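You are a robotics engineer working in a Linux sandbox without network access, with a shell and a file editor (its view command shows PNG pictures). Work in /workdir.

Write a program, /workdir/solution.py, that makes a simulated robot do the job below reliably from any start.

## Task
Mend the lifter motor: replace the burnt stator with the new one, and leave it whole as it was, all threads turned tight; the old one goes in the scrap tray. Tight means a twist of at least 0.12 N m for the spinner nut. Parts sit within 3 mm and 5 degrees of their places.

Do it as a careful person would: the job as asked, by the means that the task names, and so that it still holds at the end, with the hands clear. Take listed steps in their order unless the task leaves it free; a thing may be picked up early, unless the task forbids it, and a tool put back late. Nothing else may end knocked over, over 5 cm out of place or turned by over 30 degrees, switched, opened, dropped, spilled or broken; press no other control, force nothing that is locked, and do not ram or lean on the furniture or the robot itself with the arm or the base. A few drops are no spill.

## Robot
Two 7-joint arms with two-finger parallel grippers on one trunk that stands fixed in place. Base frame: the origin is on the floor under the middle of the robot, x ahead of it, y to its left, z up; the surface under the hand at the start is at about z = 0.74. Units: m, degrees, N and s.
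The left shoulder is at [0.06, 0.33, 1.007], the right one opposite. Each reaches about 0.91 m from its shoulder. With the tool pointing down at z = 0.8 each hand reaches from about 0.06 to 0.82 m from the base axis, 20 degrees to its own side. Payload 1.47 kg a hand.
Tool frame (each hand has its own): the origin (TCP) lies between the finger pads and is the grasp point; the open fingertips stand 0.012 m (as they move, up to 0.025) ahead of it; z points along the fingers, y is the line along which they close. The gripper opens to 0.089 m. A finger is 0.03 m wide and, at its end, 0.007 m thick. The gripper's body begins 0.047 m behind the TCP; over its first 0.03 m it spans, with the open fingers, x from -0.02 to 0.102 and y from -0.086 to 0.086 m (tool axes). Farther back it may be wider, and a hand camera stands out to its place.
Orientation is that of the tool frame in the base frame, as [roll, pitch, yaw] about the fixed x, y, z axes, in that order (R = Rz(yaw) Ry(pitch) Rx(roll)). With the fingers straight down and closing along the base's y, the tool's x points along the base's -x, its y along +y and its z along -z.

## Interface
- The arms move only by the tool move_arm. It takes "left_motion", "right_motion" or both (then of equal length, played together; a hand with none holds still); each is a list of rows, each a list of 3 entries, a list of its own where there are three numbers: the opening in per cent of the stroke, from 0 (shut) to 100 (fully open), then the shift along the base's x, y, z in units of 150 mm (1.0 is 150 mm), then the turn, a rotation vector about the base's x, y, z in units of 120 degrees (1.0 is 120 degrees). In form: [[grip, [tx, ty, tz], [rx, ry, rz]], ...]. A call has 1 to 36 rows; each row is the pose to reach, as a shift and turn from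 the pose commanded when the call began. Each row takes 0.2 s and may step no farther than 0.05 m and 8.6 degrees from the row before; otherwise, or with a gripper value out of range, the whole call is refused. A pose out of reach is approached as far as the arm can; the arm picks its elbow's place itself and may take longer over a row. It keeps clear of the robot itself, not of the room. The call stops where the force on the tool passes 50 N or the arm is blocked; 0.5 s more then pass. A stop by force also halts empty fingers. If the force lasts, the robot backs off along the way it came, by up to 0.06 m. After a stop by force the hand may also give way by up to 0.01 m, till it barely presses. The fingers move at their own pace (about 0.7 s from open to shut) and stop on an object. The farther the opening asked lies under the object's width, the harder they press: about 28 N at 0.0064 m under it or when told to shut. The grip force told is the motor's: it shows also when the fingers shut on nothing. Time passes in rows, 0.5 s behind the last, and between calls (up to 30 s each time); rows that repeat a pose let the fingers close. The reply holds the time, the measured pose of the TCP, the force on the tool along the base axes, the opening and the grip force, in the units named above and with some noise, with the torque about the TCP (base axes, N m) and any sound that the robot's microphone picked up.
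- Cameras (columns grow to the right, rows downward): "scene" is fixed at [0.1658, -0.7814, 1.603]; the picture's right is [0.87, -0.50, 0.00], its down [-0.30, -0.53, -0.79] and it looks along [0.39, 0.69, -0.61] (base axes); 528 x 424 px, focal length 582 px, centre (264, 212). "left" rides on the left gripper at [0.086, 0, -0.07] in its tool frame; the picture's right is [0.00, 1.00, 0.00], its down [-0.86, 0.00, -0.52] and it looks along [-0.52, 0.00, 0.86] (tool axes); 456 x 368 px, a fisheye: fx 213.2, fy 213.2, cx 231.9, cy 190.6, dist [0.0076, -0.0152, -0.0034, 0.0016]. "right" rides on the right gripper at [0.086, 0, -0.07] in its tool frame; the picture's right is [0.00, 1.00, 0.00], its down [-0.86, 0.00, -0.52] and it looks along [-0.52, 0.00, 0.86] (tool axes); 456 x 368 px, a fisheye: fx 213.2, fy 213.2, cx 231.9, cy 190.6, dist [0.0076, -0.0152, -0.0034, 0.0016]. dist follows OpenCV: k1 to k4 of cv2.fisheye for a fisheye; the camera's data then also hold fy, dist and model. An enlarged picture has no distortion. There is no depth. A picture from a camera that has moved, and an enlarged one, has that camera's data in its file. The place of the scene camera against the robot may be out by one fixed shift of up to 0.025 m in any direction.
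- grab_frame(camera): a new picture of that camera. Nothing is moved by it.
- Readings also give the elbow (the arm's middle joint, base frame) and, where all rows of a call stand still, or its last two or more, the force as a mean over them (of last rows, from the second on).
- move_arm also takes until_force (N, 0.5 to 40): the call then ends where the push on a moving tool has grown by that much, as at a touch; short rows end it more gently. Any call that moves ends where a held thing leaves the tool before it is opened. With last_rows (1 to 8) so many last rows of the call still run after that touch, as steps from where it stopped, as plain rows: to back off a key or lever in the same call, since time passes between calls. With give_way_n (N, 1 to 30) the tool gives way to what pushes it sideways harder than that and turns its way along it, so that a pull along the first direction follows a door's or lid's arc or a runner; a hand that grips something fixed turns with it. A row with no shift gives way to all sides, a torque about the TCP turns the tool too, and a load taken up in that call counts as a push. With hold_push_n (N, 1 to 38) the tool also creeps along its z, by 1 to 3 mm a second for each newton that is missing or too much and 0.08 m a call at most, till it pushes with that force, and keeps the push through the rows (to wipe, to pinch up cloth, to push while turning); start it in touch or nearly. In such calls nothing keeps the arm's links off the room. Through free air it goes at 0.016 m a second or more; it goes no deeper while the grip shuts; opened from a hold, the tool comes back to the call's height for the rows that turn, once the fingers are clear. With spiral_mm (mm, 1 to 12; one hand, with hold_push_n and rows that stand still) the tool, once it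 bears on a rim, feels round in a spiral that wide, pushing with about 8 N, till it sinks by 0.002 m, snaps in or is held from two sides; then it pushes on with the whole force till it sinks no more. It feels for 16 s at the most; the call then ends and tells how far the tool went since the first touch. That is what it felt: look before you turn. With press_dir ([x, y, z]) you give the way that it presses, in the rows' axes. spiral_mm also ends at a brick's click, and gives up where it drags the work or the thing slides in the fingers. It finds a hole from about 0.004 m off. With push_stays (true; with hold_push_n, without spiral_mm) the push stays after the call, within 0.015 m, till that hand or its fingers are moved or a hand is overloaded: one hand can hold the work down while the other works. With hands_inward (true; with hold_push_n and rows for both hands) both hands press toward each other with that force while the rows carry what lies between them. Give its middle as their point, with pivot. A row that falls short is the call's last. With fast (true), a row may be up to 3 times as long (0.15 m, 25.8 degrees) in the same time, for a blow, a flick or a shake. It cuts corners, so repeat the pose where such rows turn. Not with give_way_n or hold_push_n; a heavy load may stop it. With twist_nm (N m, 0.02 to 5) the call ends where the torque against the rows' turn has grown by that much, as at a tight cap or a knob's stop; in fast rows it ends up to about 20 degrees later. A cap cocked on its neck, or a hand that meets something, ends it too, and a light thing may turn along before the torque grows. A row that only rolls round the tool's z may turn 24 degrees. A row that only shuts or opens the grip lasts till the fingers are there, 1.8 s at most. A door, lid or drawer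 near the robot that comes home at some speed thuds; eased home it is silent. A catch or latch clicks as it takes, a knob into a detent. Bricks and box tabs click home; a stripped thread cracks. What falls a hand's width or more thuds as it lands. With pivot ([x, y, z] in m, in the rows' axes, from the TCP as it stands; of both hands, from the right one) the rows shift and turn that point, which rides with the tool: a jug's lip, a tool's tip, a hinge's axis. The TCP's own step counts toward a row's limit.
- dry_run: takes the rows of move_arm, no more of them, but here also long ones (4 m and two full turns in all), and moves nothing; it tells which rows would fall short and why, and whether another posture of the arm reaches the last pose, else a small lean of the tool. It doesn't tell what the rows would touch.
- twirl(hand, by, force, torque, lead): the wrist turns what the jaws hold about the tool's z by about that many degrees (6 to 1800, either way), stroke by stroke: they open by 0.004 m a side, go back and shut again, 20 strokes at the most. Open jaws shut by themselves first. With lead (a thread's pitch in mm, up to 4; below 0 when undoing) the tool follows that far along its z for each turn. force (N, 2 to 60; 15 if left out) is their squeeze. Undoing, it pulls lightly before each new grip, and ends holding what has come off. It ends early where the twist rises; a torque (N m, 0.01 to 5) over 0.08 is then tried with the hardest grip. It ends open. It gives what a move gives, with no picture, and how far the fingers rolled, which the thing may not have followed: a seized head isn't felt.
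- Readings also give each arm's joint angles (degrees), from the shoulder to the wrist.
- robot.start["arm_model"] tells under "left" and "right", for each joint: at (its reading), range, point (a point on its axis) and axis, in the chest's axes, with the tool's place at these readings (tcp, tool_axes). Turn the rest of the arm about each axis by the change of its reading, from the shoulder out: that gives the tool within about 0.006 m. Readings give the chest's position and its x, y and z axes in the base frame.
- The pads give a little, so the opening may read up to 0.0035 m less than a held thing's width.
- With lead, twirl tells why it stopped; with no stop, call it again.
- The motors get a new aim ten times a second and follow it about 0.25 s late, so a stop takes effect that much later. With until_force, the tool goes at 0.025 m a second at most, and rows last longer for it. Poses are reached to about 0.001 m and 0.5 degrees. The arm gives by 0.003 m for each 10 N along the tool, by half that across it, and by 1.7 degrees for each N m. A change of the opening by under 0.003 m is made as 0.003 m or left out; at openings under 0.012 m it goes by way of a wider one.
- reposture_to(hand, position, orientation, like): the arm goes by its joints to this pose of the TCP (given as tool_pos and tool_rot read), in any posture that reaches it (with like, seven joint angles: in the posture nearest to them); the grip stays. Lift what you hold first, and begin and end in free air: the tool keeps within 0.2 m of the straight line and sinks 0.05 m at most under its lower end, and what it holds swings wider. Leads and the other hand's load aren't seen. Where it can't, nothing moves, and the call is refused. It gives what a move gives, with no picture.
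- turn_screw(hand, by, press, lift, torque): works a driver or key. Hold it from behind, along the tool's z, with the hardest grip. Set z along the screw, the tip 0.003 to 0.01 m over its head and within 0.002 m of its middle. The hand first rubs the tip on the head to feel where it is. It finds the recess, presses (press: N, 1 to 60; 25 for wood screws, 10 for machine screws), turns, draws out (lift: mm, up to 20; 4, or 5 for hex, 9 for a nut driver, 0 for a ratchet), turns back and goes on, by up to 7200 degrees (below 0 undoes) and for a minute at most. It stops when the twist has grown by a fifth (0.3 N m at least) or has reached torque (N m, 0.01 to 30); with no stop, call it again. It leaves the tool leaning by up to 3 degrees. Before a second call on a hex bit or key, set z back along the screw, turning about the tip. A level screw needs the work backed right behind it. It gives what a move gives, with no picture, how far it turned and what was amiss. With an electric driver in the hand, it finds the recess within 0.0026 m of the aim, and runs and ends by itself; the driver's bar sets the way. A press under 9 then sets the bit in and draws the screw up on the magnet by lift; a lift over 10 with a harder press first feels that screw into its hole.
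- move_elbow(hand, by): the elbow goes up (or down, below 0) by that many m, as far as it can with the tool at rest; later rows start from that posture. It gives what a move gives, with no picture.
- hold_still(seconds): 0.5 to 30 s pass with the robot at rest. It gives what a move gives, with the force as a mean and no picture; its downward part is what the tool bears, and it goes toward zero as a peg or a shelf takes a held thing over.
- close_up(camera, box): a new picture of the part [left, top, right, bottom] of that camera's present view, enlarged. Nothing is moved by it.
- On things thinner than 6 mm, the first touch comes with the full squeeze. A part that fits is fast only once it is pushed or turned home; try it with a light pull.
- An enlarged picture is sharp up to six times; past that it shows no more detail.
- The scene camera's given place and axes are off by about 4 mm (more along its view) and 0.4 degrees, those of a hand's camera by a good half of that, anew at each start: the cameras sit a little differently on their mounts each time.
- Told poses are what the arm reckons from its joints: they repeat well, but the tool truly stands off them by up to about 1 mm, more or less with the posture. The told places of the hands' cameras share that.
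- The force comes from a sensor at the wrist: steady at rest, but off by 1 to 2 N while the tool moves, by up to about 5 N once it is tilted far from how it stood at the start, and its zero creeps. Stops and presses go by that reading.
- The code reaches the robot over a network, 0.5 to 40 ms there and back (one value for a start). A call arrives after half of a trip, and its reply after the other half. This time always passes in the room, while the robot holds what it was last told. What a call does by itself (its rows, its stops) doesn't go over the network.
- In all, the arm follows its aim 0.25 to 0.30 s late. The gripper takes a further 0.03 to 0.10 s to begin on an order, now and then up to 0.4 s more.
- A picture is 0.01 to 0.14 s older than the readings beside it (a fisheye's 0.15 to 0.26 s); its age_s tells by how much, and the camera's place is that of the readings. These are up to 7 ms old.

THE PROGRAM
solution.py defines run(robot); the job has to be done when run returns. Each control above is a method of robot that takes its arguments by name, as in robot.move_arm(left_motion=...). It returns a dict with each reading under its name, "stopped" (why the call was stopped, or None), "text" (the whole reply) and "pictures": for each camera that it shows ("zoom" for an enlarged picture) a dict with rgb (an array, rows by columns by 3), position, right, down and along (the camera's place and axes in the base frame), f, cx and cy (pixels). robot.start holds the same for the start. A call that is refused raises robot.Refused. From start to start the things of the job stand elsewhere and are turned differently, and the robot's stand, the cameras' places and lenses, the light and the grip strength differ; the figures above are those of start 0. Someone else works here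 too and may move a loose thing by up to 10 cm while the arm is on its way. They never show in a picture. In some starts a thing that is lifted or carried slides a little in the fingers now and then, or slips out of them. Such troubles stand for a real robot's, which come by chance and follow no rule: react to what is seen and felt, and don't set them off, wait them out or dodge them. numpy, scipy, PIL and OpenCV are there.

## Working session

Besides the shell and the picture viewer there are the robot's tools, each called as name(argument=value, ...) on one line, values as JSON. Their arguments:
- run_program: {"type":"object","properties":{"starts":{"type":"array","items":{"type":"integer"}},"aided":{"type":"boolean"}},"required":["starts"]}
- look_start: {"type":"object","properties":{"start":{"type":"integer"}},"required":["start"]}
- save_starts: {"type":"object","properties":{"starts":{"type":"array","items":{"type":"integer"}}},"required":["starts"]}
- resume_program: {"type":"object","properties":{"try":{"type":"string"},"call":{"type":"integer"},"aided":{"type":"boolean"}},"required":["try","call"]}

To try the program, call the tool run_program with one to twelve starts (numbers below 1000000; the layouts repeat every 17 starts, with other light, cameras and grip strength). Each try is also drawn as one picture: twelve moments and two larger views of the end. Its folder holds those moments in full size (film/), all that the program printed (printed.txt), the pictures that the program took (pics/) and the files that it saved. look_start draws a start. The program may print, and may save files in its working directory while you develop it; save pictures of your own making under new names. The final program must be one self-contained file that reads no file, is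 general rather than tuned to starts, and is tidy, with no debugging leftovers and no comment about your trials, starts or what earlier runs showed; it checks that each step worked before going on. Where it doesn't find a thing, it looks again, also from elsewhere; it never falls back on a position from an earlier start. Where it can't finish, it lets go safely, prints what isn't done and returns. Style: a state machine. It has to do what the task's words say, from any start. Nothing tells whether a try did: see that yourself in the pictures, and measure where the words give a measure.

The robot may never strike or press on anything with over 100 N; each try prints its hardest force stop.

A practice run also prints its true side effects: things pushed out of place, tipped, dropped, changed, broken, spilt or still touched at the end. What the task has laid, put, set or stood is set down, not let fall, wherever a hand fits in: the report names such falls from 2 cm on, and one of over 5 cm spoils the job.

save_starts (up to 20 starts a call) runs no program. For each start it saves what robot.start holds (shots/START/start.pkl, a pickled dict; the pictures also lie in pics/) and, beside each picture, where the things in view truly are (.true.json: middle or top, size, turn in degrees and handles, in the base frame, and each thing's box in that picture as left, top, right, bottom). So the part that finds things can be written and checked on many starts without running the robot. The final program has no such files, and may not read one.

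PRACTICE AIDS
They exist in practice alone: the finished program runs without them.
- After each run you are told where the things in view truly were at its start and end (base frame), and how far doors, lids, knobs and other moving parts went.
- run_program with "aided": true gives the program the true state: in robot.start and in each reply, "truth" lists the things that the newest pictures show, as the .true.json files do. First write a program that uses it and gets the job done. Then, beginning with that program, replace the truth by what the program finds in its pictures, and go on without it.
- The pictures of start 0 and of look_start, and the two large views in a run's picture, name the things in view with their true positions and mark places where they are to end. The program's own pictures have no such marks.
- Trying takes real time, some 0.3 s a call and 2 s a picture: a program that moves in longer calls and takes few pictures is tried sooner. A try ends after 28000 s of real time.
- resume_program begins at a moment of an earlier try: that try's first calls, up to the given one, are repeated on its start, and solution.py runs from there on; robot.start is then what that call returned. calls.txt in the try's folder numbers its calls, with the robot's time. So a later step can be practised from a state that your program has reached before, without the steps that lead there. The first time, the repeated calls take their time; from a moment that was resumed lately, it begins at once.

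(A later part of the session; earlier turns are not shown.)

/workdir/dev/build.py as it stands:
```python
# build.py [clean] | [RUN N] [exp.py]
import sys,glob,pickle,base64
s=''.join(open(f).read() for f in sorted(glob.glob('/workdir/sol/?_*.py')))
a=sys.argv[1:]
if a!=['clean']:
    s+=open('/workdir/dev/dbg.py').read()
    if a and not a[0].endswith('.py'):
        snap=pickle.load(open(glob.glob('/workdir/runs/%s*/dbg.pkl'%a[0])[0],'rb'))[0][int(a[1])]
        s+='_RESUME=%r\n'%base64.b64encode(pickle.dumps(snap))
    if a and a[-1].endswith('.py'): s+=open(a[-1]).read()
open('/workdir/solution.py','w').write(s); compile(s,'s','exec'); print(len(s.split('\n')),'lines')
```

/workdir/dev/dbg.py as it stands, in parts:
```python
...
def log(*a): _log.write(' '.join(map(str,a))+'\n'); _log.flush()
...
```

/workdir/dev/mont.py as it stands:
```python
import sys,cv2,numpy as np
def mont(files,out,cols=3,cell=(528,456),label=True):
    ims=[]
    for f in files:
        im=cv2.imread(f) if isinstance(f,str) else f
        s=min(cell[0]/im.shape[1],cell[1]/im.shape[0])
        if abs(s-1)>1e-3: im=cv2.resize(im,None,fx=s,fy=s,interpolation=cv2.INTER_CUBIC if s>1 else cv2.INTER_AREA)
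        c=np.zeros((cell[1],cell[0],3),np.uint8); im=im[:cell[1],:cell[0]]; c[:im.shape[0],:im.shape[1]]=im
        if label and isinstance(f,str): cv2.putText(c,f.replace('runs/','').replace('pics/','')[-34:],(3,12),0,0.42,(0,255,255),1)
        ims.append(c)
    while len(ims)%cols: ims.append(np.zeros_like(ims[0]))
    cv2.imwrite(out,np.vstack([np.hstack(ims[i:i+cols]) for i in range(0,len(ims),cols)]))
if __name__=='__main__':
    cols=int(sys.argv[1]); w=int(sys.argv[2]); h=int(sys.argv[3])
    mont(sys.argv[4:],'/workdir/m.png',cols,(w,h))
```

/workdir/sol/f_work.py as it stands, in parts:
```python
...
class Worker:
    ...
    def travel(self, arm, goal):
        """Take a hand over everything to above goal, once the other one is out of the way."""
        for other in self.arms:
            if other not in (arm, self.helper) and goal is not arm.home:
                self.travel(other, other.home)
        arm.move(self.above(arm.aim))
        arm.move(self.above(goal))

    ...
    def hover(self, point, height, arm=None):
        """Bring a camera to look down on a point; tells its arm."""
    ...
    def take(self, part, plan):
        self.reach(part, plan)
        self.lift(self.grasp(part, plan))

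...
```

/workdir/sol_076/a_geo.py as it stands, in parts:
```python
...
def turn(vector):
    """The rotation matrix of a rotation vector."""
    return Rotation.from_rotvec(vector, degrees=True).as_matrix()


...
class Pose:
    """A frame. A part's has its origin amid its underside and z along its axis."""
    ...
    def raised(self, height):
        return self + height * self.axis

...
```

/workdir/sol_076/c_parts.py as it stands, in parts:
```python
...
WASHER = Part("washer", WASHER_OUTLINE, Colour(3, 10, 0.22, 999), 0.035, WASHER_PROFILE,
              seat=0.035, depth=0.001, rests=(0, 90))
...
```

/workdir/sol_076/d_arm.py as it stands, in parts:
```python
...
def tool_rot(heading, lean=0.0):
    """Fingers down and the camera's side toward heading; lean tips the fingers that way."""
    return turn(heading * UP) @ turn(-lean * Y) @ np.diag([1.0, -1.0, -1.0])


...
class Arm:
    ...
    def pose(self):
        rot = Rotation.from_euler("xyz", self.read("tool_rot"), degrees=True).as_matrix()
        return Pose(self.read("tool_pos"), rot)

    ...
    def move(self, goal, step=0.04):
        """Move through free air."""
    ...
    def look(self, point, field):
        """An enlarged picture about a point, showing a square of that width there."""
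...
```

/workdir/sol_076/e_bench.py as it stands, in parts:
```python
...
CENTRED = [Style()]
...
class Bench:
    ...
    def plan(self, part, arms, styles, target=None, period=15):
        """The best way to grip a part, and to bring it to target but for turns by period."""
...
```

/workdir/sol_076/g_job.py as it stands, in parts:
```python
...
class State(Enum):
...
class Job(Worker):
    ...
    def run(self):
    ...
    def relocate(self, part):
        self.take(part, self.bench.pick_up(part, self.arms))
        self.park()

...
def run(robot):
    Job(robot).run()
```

```bash
cd /workdir && cat dev/x_flip.py; cat dev/tilts.py; sed -n 75,360p sol/e_bench.py
```

```text
def _EXPERIMENT(j):
    b=j.bench; P=PROPELLER; T=lambda:_T['lifter propeller']; n=[0]
    fit=j.handlers[State.FIT]
    tip=j.tip_over; info={}
    def tip_over(target):
        a=j.hold.arm; a.look(a.pose.raised(0.02).pos,0.16); held=T()['tilt']; gap=a.gap; st=j.hold.pose.pos[0]
        try: tip(target)
        finally: log('ROUND',a.side,'station %.3f'%st,'gap',gap,'from %.0f'%target.tilt,'held',held,'to',T()['tilt'],'seen',P in b.loose and round(b.loose[P].tilt),'moved',np.round(face_up(target).inverse()(T()['centre'])/MM))
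    j.tip_over=tip_over
    def f(part):
        if part is P and n[0]<3:
            n[0]+=1; j.attempts.clear(); log('SPOIL')
            b.loose[P]=P.flipped(b.loose[P]); return
        fit(part)
        if part is P: log('FITTED true tilt',T()['tilt']); raise SystemExit
    j.handlers[State.FIT]=f
    j.run()
def run(robot):
    t = robot.start["truth"]
    print([(o["name"], o.get("tilt")) for o in (t["things"] if isinstance(t, dict) else t) if o.get("tilt")])

class Bench:
    """What is known of the things on the table, and where a hand has room among them."""

    def __init__(self):
        self.motor = None  # the stator's seat; its y runs along the boom
        self.mounted = list(OLD_BUILD)
        self.loose = {}
        self.slackness = 0.0  # of the nut: how far it stands over its seat
        self.yaws = dict.fromkeys(OLD_BUILD + [NEW], 0.0)
        self.missed = {part: [] for part in self.yaws}  # headings from which a grip has failed

    def board(self):
        """The middle of the board's top; its x points away from the robot."""
        return Pose(self.motor.pos + BOARD_TOP * UP, turn(wrap(self.motor.yaw, 180) * UP))

    def floor(self, point, margin=0.0):
        """The height of the board at a point that is on it by that margin, else of the table."""
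        board = self.board()
        beyond = np.any(np.abs(board.inverse()(point)[:2]) > BOARD_HALF - margin)
        return board.pos[2] - BOARD_THICKNESS * beyond

    def grounded(self, part, pose):
        """A pose, raised or lowered until the part touches the floor."""
        return pose + (self.floor(part.middle(pose)) - pose.pos[2] - part.lowest(pose.tilt)) * UP

    def sunk(self, part, pose):
        """Whether a pose would have a part reach into what it lies on."""
        body = pose(np.concatenate(rings(*part.profile))[::15])
        return any(point[2] < self.floor(point, 0.004) - 0.002 for point in body)

    def seat(self, part):
        height = part.seat + (self.slackness if part is NUT else 0.0)
        return self.motor @ Pose(height * UP, turn(self.yaws[part] * UP))

    def pose(self, part):
        return self.seat(part) if part in self.mounted else self.loose[part]

    def knows(self, part):
        return part in self.mounted or part in self.loose

    def in_tray(self, part):
        if part not in self.loose or TRAY not in self.loose:
            return False
        middle = self.loose[TRAY].inverse()(part.middle(self.loose[part]))
        return np.all(np.abs(middle) < [TRAY.length / 2, TRAY.width / 2, TRAY.height])

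    def forget(self, part):
        self.loose = {other: pose for other, pose in self.loose.items() if other is not part}
        self.mounted = [other for other in self.mounted if other is not part]

    def boom(self):
        """Blocks for the boom, with the motor's foot at one end and its clamp at the other."""
        motor = self.motor
        return [block(motor, (0, 0, 0), radius=0.022), block(motor, (0, 0, POST_TOP), radius=0.006),
                block(motor, (0, 0, -0.008), 0.021, 0.021), block(motor, (0, 0.06, -0.006), 0, 0.06, 0.009),
                block(motor, (0, 0.13, 0.002), 0.022, 0.022)]

    def things(self, but=None):
        """Blocks for all that stands on the board or beside it."""
        blocks = self.boom() + [block(self.motor, (x, y, -0.008), radius=0.007) for x, y in STUDS]
        for part in self.mounted + list(self.loose):
            if part is not but:
                blocks += shape(part, self.pose(part))
        return blocks

    def lookalikes(self, part):
        """Blocks for the things that have a part's colour."""
        if part is WASHER and TRAY in self.loose:
            return shape(TRAY, self.loose[TRAY])
        return self.boom() if part is BURNT else []

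    def in_view(self, part, eye):
        """Whether nothing stands between an eye and a loose part."""
        ray = np.linspace(self.loose[part].raised(part.height).pos, eye, 30)
        return clearance(ray, self.things(but=part)) > part.width / 2

    def surroundings(self):
        """Blocks for the table, the board and the leaflet that leans behind it."""
        board, give = self.board(), 0.003
        leaflet = board @ Pose((BOARD_HALF[0], 0, -BOARD_THICKNESS), turn(-63.4 * Y))
        return [block(board, (0, 0, -BOARD_THICKNESS - give), 2.0, 2.0),
                block(board, (0, 0, -give), *BOARD_HALF), Block(leaflet, 1.0, 0.3, 0.0)]

    def top(self):
        """The height of the motor as it is now built."""
        return max([self.motor.pos[2] + POST_TOP]
                   + [self.seat(part).pos[2] + part.height for part in self.mounted])

    def above(self, pose):
        """A tool pose, raised to where the fingers and their load pass over everything."""
        level = max(obstacle.top.pos[2] for obstacle in self.things()) + 0.043
        return pose + max(level - pose.pos[2], 0.0) * UP

    def cost(self, arm, tool, skin, blocks):
        """How awkward a tool pose is; infinite if it is out of reach or without room."""
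        slack = min(arm.slack(tool), arm.slack(self.above(tool)))
        roll, lean = abs(arm.roll(tool)), angle_between(tool.axis, -UP)
        if slack < 0.008 or roll > 125 or lean > 66:
            return np.inf
        room = clearance(tool(skin), blocks)
        if room < 0.003:
            return np.inf
        return (0.05 * roll + 0.3 * lean + 100 * abs(tool.rot[2, 1])
                + 300 * max(0.035 - slack, 0.0) + 3000 * max(0.015 - room, 0.0))

    def room(self, part, tool):
        """The clearance of a hand that is open for a part."""
        blocks = self.things(but=part) + self.surroundings()
        return clearance(tool(hand_skin(part.width + FINGER_PLAY)), blocks)

    def aversion(self, part, headings):
        """The cost of coming at a part from a side where that has failed."""
        return 40 * np.sum(np.abs(wrap(np.subtract.outer(headings, self.missed[part]))) < 50, axis=-1)

    def plan(self, part, arms, styles, target=None, period=15):
        """The best way to grip a part, and to bring it to target but for turns by period."""
        skin = hand_skin(part.width + FINGER_PLAY)
        blocks = self.things(but=part) + self.surroundings()
        headings = HEADINGS[::12] if part is PROPELLER else HEADINGS
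        turns = wrap(headings - headings[:, None])
        best = Plan(np.inf, None, None)
        for style, arm in itertools.product(styles, arms):
            unease = 2000 * abs(style.offset + style.station) + 120 * style.rise
            if unease > best.cost:
                continue
            grips = [grip_on(part, heading, style) for heading in headings]
            first, last = (np.array([self.cost(arm, pose @ grip, skin, blocks) for grip in grips])
                           for pose in (self.pose(part), target or self.pose(part)))
            first += unease + self.aversion(part, self.pose(part).yaw + headings)
            costs = np.add.outer(first, last) + 0.02 * np.abs(turns) + np.where(turns % period, np.inf, 0)
            way = np.unravel_index(np.argmin(costs), costs.shape)
            if costs[way] < best.cost:
                best = Plan(costs[way], arm, grips[way[0]], turns[way])
        return best if best.arm else None

    def righting(self, part, arms):
        """The best way to grip a fallen part: to stand it up, else on its side, else elsewhere."""
        pose, skin = self.loose[part], hand_skin(part.width + FINGER_PLAY)
        blocks = self.things(but=part) + self.surroundings()
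        headings = [way for way in azimuth(pose.axis) + HEADINGS if abs(toward(way + 90) @ pose.axis) < 0.1]
        turns = []
        for heading, first, last in itertools.product(headings, LEANS, LEANS):
            held = tool_rot(heading, first).T @ pose.rot
            stance = part.stance(tool_rot(heading, last) @ held)
            ranks = (stance.tilt < part.sway, abs(stance.tilt - part.rests[-1]) < 11, first == last)
            if any(ranks):
                unrest = 1000 * ranks.index(True) or 2 * stance.tilt
                turns.append((unrest + self.aversion(part, heading), held, (first, last), stance))
        best = Plan(np.inf, None, None)
        for unrest, held, leans, stance in sorted(turns, key=lambda option: option[0]):
            for offset in OFFSETS if unrest < best.cost else []:
                grip, cover = clasp(part, held, leans, offset)
                for arm in arms if cover > 0.5 else []:
                    cost = unrest + 50 * (1 - cover) + 500 * abs(offset)
                    cost += self.cost(arm, pose @ grip, skin, blocks)
                    best = min(best, Plan(cost, arm, grip, 0.0, stance), key=lambda plan: plan.cost)
        return best if best.arm else None

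    def by_a_blade(self, arms):
        """The best way to grip the propeller by a blade, and to lay it down so that it falls top up.

        The blade's twist rolls it flat between the pads, and always the same way round. That puts
        the hub on edge; the hand is to roll it back from there, or onward if it lay on its top.
        """
        pose, bench = self.loose[PROPELLER], self.without(PROPELLER)
        flat = bench.loose[PROPELLER] = face_up(pose)
        plan = bench.plan(PROPELLER, arms, BY_A_BLADE)
        if plan:
            sense = np.copysign(1.0, plan.grip.pos[0] * pose.axis[2])
            middle = Pose((0, sense * TIPPING_WAY, 0.0115), turn(sense * 15 * X) @ flat.rot.T @ pose.rot)
            return plan._replace(grip=pose.inverse() @ flat @ plan.grip,
                                 stance=middle.raised(-PROPELLER.waist), thin=True)

    def pick_up(self, part, arms):
        """The best way to grip a loose part as it lies."""
        fallen = self.loose[part].tilt > FALLEN
        if part is PROPELLER:
            return not fallen and self.plan(part, arms, ANY_STYLE) or self.by_a_blade(arms)
        return self.righting(part, arms) if fallen else self.plan(part, arms, ANY_STYLE)

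    def without(self, part):
        bench = copy(self)
        bench.forget(part)
        return bench

    def blocker(self, part, arms):
        """A neighbour that can be taken away, and then leaves room to grip a part."""
        near = (other for other, pose in self.loose.items()
                if other not in (part, TRAY) and norm(pose.pos - self.loose[part].pos) < other.length / 2 + 0.07)
        return next((other for other in near
                     if self.without(other).pick_up(part, arms) and self.pick_up(other, arms)), None)

    def under_blades(self, part, arms):
        """Whether a loose part can be gripped only while the propeller is off the motor."""
        if part not in self.loose or norm(self.loose[part].pos - self.motor.pos) > 0.2:
            return False
        off, on = self.without(PROPELLER), self.without(PROPELLER)
        on.mounted.append(PROPELLER)
        return not on.pick_up(part, arms) and bool(off.pick_up(part, arms))

    def way_out(self, part, arms):
        """The stroke of the shut fingers that best brings a part into the open: arm, start, shift."""
        skin, blocks = hand_skin(0.0), self.things(but=part) + self.surroundings()
        strokes = (self.blade_strokes if part is PROPELLER else self.round_strokes)(part, blocks)
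        best, least = None, np.inf
        for merit, tips, heading, shift in sorted(strokes, key=lambda stroke: -stroke[0]):
            for arm, lean in itertools.product(arms, (0, 25)) if -merit < least else []:
                lowest = tips + FINGER_HALF_WIDTH * np.sin(np.radians(lean)) * UP
                start = Pose(lowest, tool_rot(heading, lean)).raised(-fingertip(0.0))
                costs = (self.cost(arm, start + share * shift, skin, blocks) - merit for share in (0, 1, 0.3, 0.7))
                costs = list(itertools.takewhile(least.__gt__, costs))
                if len(costs) == 4:
                    best, least = (arm, start, shift), float(max(costs))
        return best

    def skimming(self, point, shift):
        """A point, put at the height where the fingertips pass just over the floor."""
        return np.append(point[:2], max(self.floor(point, -0.02), self.floor(point + shift, -0.02)) + 0.0045)

    def blade_strokes(self, propeller, blocks):
        """Pushes on a blade that swing the hub round: merit, fingertips, heading and shift of each."""
        body = np.array(list(itertools.product(np.linspace(-0.06, 0.1, 17), (-0.01, 0.01), [0.005])))
        for end, side, stroke in itertools.product((0, 180), (-1, 1), (0.035, 0.05, 0.07)):
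            blade = face_up(self.loose[propeller]) @ Pose((0, 0, 0), turn(end * UP))
            swung = blade @ Pose(-0.09 * X, turn(side * np.degrees(stroke / 0.18) * UP)) @ Pose(0.09 * X)
            room = max(self.room(propeller, swung @ grip_on(propeller, way)) for way in (0, 180))
            merit = 6000 * min(room, 0.015) + 3000 * min(clearance(swung(body), blocks), 0.0) - 200 * stroke
            shift = side * stroke * blade.rot[:, 1]
            for station, way in itertools.product((0.06, 0.075, 0.09), (0, 180)):
                yield merit, self.skimming(blade((station, -side * 0.022, 0)), shift), blade.yaw + way, shift

    def round_strokes(self, part, blocks):
        """Pushes on a round part, and strokes over its top that roll it if it has fallen."""
        pose = self.loose[part]
        body = pose(np.concatenate(rings(*part.profile))[::10])
        middle, top = body.mean(axis=0), body[body[:, 2] > body[:, 2].max() - MM].mean(axis=0)
        for way in azimuth(pose.axis) + HEADINGS:
            ahead = toward(way)
            rooms = [clearance(body + length * ahead, blocks) for length in (0.008, 0.016, 0.025)]
            if min(rooms) < -MM or self.floor(middle + 0.035 * ahead) != self.floor(middle):
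                continue
            merit, back = 6000 * min(rooms[-1], 0.025), np.min((body - middle) @ ahead)
            for swing, aside in itertools.product((0, 90, 180, 270), (0, -1, 1)):
                lead, flank = (0.012, 0.015) if swing % 180 else (0.019, 0.0075)
                off_centre = aside * flank * toward(way + 90)
                tips = self.skimming(middle + (back - lead) * ahead + off_centre, 0.03 * ahead)
                for rise in np.arange(0.0, top[2] - tips[2] - 0.005, 0.009):
                    yield merit - 1000 * rise - 20 * abs(aside), tips + rise * UP, way + swing, 0.03 * ahead
                if FALLEN < pose.tilt < INVERTED and abs(ahead @ pose.axis) < 0.01:
                    tips = top + (0.008 - lead) * ahead + 0.6 * off_centre
                    yield merit - 20 - 20 * abs(aside), tips, way + swing, 2.4 * lead * ahead

    def spots(self, part, fitter):
        """Free places for a part on the board, the best first; fitter is to reach them easily."""
        blocks = self.things(but=part) + (shape(PROPELLER, self.seat(PROPELLER)) if part in (WASHER, NUT) else [])
        grid = np.array(list(itertools.product(np.arange(-0.12, 0.121, 0.01),
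                                               np.arange(-0.2, 0.201, 0.01), [BOARD_TOP])))
        strain = np.maximum(norm((self.motor(grid) - fitter.shoulder)[:, :2]) - 0.68, 0.0)
        reach = np.linspace(-0.5, 0.5, 13) * (part.length - part.width)
        ranked = []
        for yaw in (0.0, 90.0) if part is PROPELLER else (0.0,):
            points = grid[:, None] + reach[:, None] * toward(yaw)
            room = np.min([gaps(self.motor(points), obstacle)[0] for obstacle in blocks]
                          + [np.min(BOARD_HALF - np.abs(points[..., :2]), axis=-1) + 0.01], axis=0)
            room -= part.width / 2
            ease = np.minimum([room[:, 6], room.min(axis=1)], 0.032).mean(axis=0)
            merit = ease - 0.04 * norm(grid[:, :2]) - strain
            ranked += [(merit[k], self.motor @ Pose(grid[k], turn(yaw * UP)))
                       for k in np.flatnonzero(room.min(axis=1) > 0.006)]
        return [spot for _, spot in sorted(ranked, key=lambda pair: -pair[0])]

    def best_turn(self, hold, spot):
        """The cost and pose of the easiest way to lay a held part on a spot."""
        arm, part, in_hand, stance, _ = hold
        skin = hand_skin(part.width + FINGER_PLAY)
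        blocks = self.things(but=part) + self.surroundings()
        options = []
        for heading in HEADINGS[::12] if part is PROPELLER else HEADINGS:
            pose = spot @ Pose((0, 0, 0), turn(heading * UP)) @ stance
            tool = pose @ in_hand.inverse()
            swing = abs(arm.roll(tool) - arm.roll(arm.aim))
            if FALLEN < stance.tilt < INVERTED:  # it is best taken again with its top away from the arm
                swing = 5 * abs(wrap(azimuth(pose.axis) - arm.outward(pose.pos)))
            options.append((self.cost(arm, tool, skin, blocks) + 0.06 * swing, pose))
        return min(options, key=lambda option: option[0])
```

```bash
cd /workdir && grep -E "^STATE" runs/054_start600/log.txt | tail -8; cat > dev/x_wash.py <<'EOF'
def _EXPERIMENT(j):
    b=j.bench; W=WASHER; T=lambda:_T['propeller washer']; n=[0]
    fit=j.handlers[State.FIT]
    def shot(name):
        a=j.hover(b.loose[W].pos,0.1); v=a.look(b.loose[W].raised(0.003).pos,0.04)
        cv2.imwrite(name+'.png',np.clip(v.rgb[:,:,::-1],0,255).astype(np.uint8)); log('SHOT',name,'true tilt',T()['tilt'])
    def f(part):
        if part is W and n[0]==0:
            n[0]+=1; j.attempts.clear(); shot('w_before')
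            b.loose[W]=b.loose[W]@Pose((0,0,0.006),turn(180*X)); 
            j.relocate(W); log('NOW tilt',b.loose[W].tilt,T()['tilt']); j.relocate(W); log('NOW tilt',b.loose[W].tilt,T()['tilt']); return
        if part is W and n[0]==1: n[0]+=1; shot('w_after')
        fit(part)
        if part is W: log('FITTED',T())
    j.handlers[State.FIT]=f
    j.run()
    log('END',{k:(v['centre'],v['tilt']) for k,v in _T.items()})
EOF
python dev/build.py 054_start600 $(grep -E "^STATE.*FIT washer" runs/054_start600/log.txt | head -1 | cut -d' ' -f2) dev/x_wash.py
```

```text
STATE 143 FIT new stator t 469.9
STATE 163 FIT bell t 501.1
STATE 183 SNAP bell t 532.0
STATE 192 FIT propeller t 549.2
STATE 219 FIT washer t 589.6
STATE 242 FIT spinner nut t 625.6
STATE 263 TIGHTEN spinner nut t 704.7
STATE 281 INSPECT spinner nut t 827.1
2069 lines
```

resume_program(try="054_start600", call=219, aided=true)

```text
start 600: the program ran to its end; ended at 597 s after 4 calls; force stops 0; side effects: none; picture: runs/079_start600/film.png
truly, at the start (base frame, m): new stator middle [0.776, 0.071, 0.761], turned 101.0 degrees; lifter propeller middle [0.69, 0.08, 0.808], turned -90.0 degrees; propeller washer middle [0.69, 0.08, 0.816], turned -90.0 degrees; motor bell middle [0.69, 0.08, 0.804], turned -90.0 degrees; spinner nut middle [0.69, 0.08, 0.832], turned -90.0 degrees; scrap tray top [0.727, -0.155, 0.753], turned -16.0 degrees; motor boom middle [0.69, 0.146, 0.774], turned -90.0 degrees; motor repair board middle [0.69, 0.08, 0.755], turned -90.0 degrees
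truly, at the end (base frame, m): new stator middle [0.691, 0.08, 0.785], turned 91.0 degrees; lifter propeller middle [0.691, 0.081, 0.808], turned -90.0 degrees; propeller washer middle [0.6, -0.05, 0.757], turned -101.0 degrees; motor bell middle [0.691, 0.08, 0.804], turned -90.0 degrees; spinner nut middle [0.61, 0.01, 0.766], turned -84.0 degrees; burnt stator middle [0.728, -0.157, 0.76], turned -46.0 degrees; scrap tray top [0.727, -0.156, 0.753], turned -15.0 degrees; scrap tray middle [0.727, -0.158, 0.761], turned -15.0 degrees; motor repair board middle [0.69, 0.08, 0.755], turned -90.0 degrees; motor boom middle [0.691, 0.146, 0.774], turned -90.0 degrees; motor repair leaflet middle [0.946, 0.099, 0.873], turned -90.0 degrees; video plug middle [0.503, 0.708, 0.746], turned 90.0 degrees; orange crew t-shirt middle [0.449, -0.5, 0.77], its own corners (two of the hem, then the upper outer ends) [[0.371, -0.479, 0.742], [0.437, -0.529, 0.745], [0.436, -0.586, 0.741], [0.393, -0.411, 0.741]], the middle of its top edge [0.547, -0.525, 0.749], 18% lying open
Traceback (most recent call last):
  File "solution.py", line 2046, in run
    try: _EXPERIMENT(j) if _EXPERIMENT else j.run()
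         ~~~~~~~~~~~^^^
  File "solution.py", line 2067, in _EXPERIMENT
    j.run()
    ~~~~~^^
  File "solution.py", line 1695, in run
    self.handlers[state](part)
    ~~~~~~~~~~~~~~~~~~~~^^^^^^
  File "solution.py", line 2062, in f
    j.relocate(W); log('NOW tilt',b.loose[W].tilt,T()['tilt']); j.relocate(W); log('NOW tilt',b.loose[W].tilt,T()['tilt']); return
    ~~~~~~~~~~^^^
  File "solution.py", line 1754, in relocate
    self.take(part, self.bench.pick_up(part, self.arms))
    ~~~~~~~~~^^^^^^^^^^^^^^^^^^^^^^^^^^^^^^^^^^^^^^^^^^^
  File "solution.py", line 1517, in take
    self.reach(part, plan)
    ~~~~~~~~~~^^^^^^^^^^^^
  File "solution.py", line 1459, in reach
    arm = plan.arm
          ^^^^^^^^
AttributeError: 'NoneType' object has no attribute 'arm'
```

```bash
cd /workdir && cat > dev/x_wash.py <<'EOF'
def _EXPERIMENT(j):
    b=j.bench; W=WASHER; L,R=j.arms
    def save(v,name): cv2.imwrite(name+'.png',np.clip(v.rgb[:,:,::-1],0,255).astype(np.uint8))
    a=j.hover(b.loose[W].pos,0.1); save(a.look(b.loose[W].raised(0.003).pos,0.04),'w_top')
    j.take(W,b.plan(W,[R],CENTRED))
    j.travel(L,L.home)
    R.move(Pose((0.55,-0.1,1.0),tool_rot(60,0)))
    R.move(Pose((0.55,-0.06,1.0),tool_rot(70,85)))
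    L.move(Pose((0.6,0.2,1.0),tool_rot(-70,20)))
    L.move(Pose((0.58,0.07,0.96),tool_rot(-90,85)))
    save(L.look((R.pose@j.hold.pose).pos,0.05),'w_under')
EOF
python dev/build.py 054_start600 219 dev/x_wash.py
```

```text
2063 lines
```

resume_program(try="054_start600", call=219, aided=true)

```text
start 600: the program ran to its end; ended at 623 s after 17 calls; force stops 0; side effects: mt washer is still touched; picture: runs/080_start600/film.png
truly, at the start (base frame, m): new stator middle [0.776, 0.071, 0.761], turned 101.0 degrees; lifter propeller middle [0.69, 0.08, 0.808], turned -90.0 degrees; propeller washer middle [0.69, 0.08, 0.816], turned -90.0 degrees; motor bell middle [0.69, 0.08, 0.804], turned -90.0 degrees; spinner nut middle [0.69, 0.08, 0.832], turned -90.0 degrees; scrap tray top [0.727, -0.155, 0.753], turned -16.0 degrees; motor boom middle [0.69, 0.146, 0.774], turned -90.0 degrees; motor repair board middle [0.69, 0.08, 0.755], turned -90.0 degrees
truly, at the end (base frame, m): new stator middle [0.691, 0.08, 0.785], turned 91.0 degrees; lifter propeller middle [0.691, 0.081, 0.808], turned -90.0 degrees; propeller washer middle [0.558, -0.04, 0.998], turned -22.0 degrees; motor bell middle [0.691, 0.08, 0.804], turned -90.0 degrees; spinner nut middle [0.61, 0.01, 0.766], turned -84.0 degrees; burnt stator middle [0.728, -0.157, 0.76], turned -46.0 degrees; scrap tray top [0.727, -0.156, 0.753], turned -15.0 degrees; motor boom middle [0.691, 0.146, 0.774], turned -90.0 degrees; motor repair board middle [0.69, 0.08, 0.755], turned -90.0 degrees; scrap tray middle [0.727, -0.158, 0.761], turned -15.0 degrees; motor repair leaflet middle [0.946, 0.099, 0.873], turned -90.0 degrees
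```

```bash
cd /workdir && python dev/mont.py 2 456 456 runs/080_start600/w_top.png runs/080_start600/w_under.png
```

```text
(no output)
```

View /workdir/m.png

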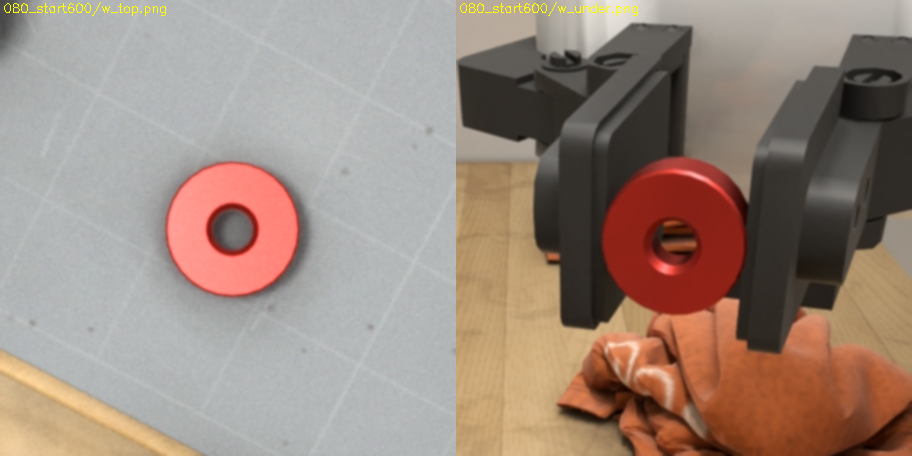

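```bash
cd /workdir && grep -h BEVEL runs/*/log.txt | sed -e 's/^ *[0-9]* BEVEL //' | awk '{t=$NF; s=$(NF-3); k=$1; b=(t=="None")?"?":(t>120?"inv":"up"); print k,b,s}' | sort | uniq -c | awk '{printf "%s %s %s x%s; ", $2,$3,$4,$1}'; echo; awk 'length>115{print FILENAME": "FNR}' sol/*.py; sed -n 1,74p sol/e_bench.py; cat sol/a_geo.py | head -40
```

```text
new ? 0.00 x56; new ? 0.02 x4; new ? 0.03 x4; new ? 0.07 x2; new ? 0.13 x1; new inv 0.23 x1; new inv 0.53 x1; new inv 0.55 x1; new inv 0.87 x1; new inv 0.95 x3; new inv 0.97 x2; new inv 0.98 x2; new inv 1.00 x9; new up 0.00 x77; new up 0.02 x6; new up 0.03 x4; new up 0.05 x1; new up 0.07 x2; new up 0.15 x1; propeller inv 0.55 x1; propeller inv 0.57 x3; propeller inv 0.58 x3; propeller inv 0.60 x2; propeller inv 0.62 x1; propeller inv 0.63 x3; propeller inv 0.65 x2; propeller inv 0.68 x1; propeller inv 0.70 x3; propeller inv 0.77 x2; propeller inv 0.92 x1; propeller inv 0.93 x1; propeller inv 0.97 x1; propeller up 0.00 x32; 

# ----------------------------------------------------------------------------- planning

# A way to grip: the fingers' lean, how far the part sits off their middle, the share of its wall
# that they leave out, and how far out on the propeller's blades they close.
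Style = namedtuple("Style", "lean offset rise station", defaults=[0, 0.0, 0.0, 0.0])
# grip: the tool in the part's frame. turn: what is added to the target's yaw.
# stance: how the part is to touch the board when it is laid down. thin: too thin to be felt.
Plan = namedtuple("Plan", "cost arm grip turn stance thin", defaults=[0.0, Pose((0, 0, 0)), False])

BOARD_TOP, POST_TOP = -0.024, 0.017  # over the stator's seat
BOARD_HALF, BOARD_THICKNESS = np.array([0.13, 0.21]), 0.014
STUDS = ((-0.085, 0.0), (-0.082, 0.062), (0.088, 0.087))  # they stand on the board, about the seat
TRAY_FLOOR = 0.004
FALLEN, INVERTED = 45, 150  # tilts
FINGER_PLAY = 0.010
TIPPING_WAY = 0.010  # of the propeller, as it falls flat from its edge
HEADINGS = np.arange(0.0, 360.0, 15.0)
CENTRED = [Style()]
ANY_STYLE = ([Style(lean) for lean in (0, 15, 30, 45)]
             + [Style(0, offset) for offset in (-0.009, 0.009, -0.012, 0.012)]
             + [Style(lean, offset, 0.5) for lean in (0, 15) for offset in (0.0, -0.012, 0.012)])
BY_A_BLADE = [Style(station=side * station) for station in (0.033, 0.05, 0.07) for side in (-1, 1)]
LEANS, OFFSETS = np.arange(-30.0, 61.0, 10.0), MM * np.arange(-15, 16, 3)


def face_up(pose):
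    """The propeller's pose, rolled about its blades until it lies flat with its top up."""
    along = pose.rot[:, 0]
    across = unit(np.cross(UP, along))
    return PROPELLER.turned(pose, np.column_stack([along, across, np.cross(along, across)]) @ pose.rot.T)


def shape(part, pose):
    """The blocks that a part fills."""
    if part is TRAY:
        return ([block(pose, (x, 0, part.height), 0, 0.033, 0.002) for x in (-0.0435, 0.0435)]
                + [block(pose, (0, y, part.height), 0.043, 0, 0.002) for y in (-0.0335, 0.0335)])
    if part is PROPELLER:
        return [block(face_up(pose), (0, 0, part.height), 0.09, 0, 0.011)]
    rise = np.sin(np.radians(pose.tilt)) * UP
    return [Block(Pose(pose.raised(height).pos + radius * rise), 0, 0, radius)
            for radius, height in part.profile]


def grip_on(part, heading, style=Style()):
    """The tool in the frame of a part that it holds by the sides."""
    drift = style.lean / 45 * (0.027 if part is WASHER else 0.012)  # toward the fingers' low corner
    anchor = np.array([max(style.offset - drift, -0.012), 0.0, fingertip(part.width)])
    wall = part.wall.max() - part.depth
    rise = np.clip((FINGER_HALF_WIDTH + anchor[0]) * np.sin(np.radians(style.lean)),
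                   style.rise * wall, wall - 1.5 * MM)
    rot = tool_rot(heading, style.lean)
    return Pose(style.station * X + (part.depth + rise) * UP - rot @ anchor, rot)


def clasp(part, rot, leans, offset):
    """A grip on a fallen part that leaves the fingers off the floor at each of these leans.

    rot: the part's axes in the tool's frame. Tells the tool in the part's frame, and the share
    of the part's wall that lies between the pads.
    """
    tip = fingertip(part.width)
    middles = offset * X + (tip + MM * np.arange(-12, 2))[:, None] * UP
    origins = middles - part.wall.mean() * rot[:, 2]
    wall = origins[:, None] + np.linspace(*part.wall, 12)[:, None] * rot[:, 2]
    cover = np.mean((np.abs(wall[..., 0]) < FINGER_HALF_WIDTH - MM) & (wall[..., 2] < tip - 2 * MM), axis=1)
    for lean in leans:
        up = tool_rot(0, lean)[2]
        floor = origins @ up + part.lowest(angle_between(rot[:, 2], up))
        cover *= tip * up[2] - FINGER_HALF_WIDTH * abs(up[0]) > floor + MM
    best = np.argmax(cover - 10 * norm(middles - (tip - 0.008) * UP))
    return Pose(origins[best], rot).inverse(), cover[best]

"""Mend the lifter motor: strip it, swap the burnt stator for the new one, build it up again.

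The job is a state machine (class Job). Every thing is measured by fitting its outline to
enlarged pictures of the hands' cameras, just before it is touched and again once it is held.
Lengths are in metres (the parts' drawings in millimetres), angles in degrees.
"""
import itertools
from collections import Counter, namedtuple
from contextlib import suppress
from copy import copy
from enum import Enum

import cv2
import numpy as np
from scipy.spatial.transform import Rotation

MM = 0.001
X, Y, UP = np.eye(3)


class Trouble(Exception):
    """A step did not work out; its state may be tried again."""


# ----------------------------------------------------------------------------- geometry

def norm(vectors):
    return np.linalg.norm(vectors, axis=-1)


def unit(vectors):
    return vectors / (norm(vectors)[..., None] + 1e-12)


def wrap(angle, period=360.0):
    return (angle + period / 2) % period - period / 2


def toward(angle):
    """The level unit vector(s) with that azimuth."""
```

```bash
cd /workdir && python dev/build.py clean && cp solution.py dev/clean_081.py && rm -rf sol_076 && cp -r sol sol_081 && python -m pyflakes solution.py 2>&1 | head
```

```text
1950 lines
python3.13: No module named pyflakes
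```

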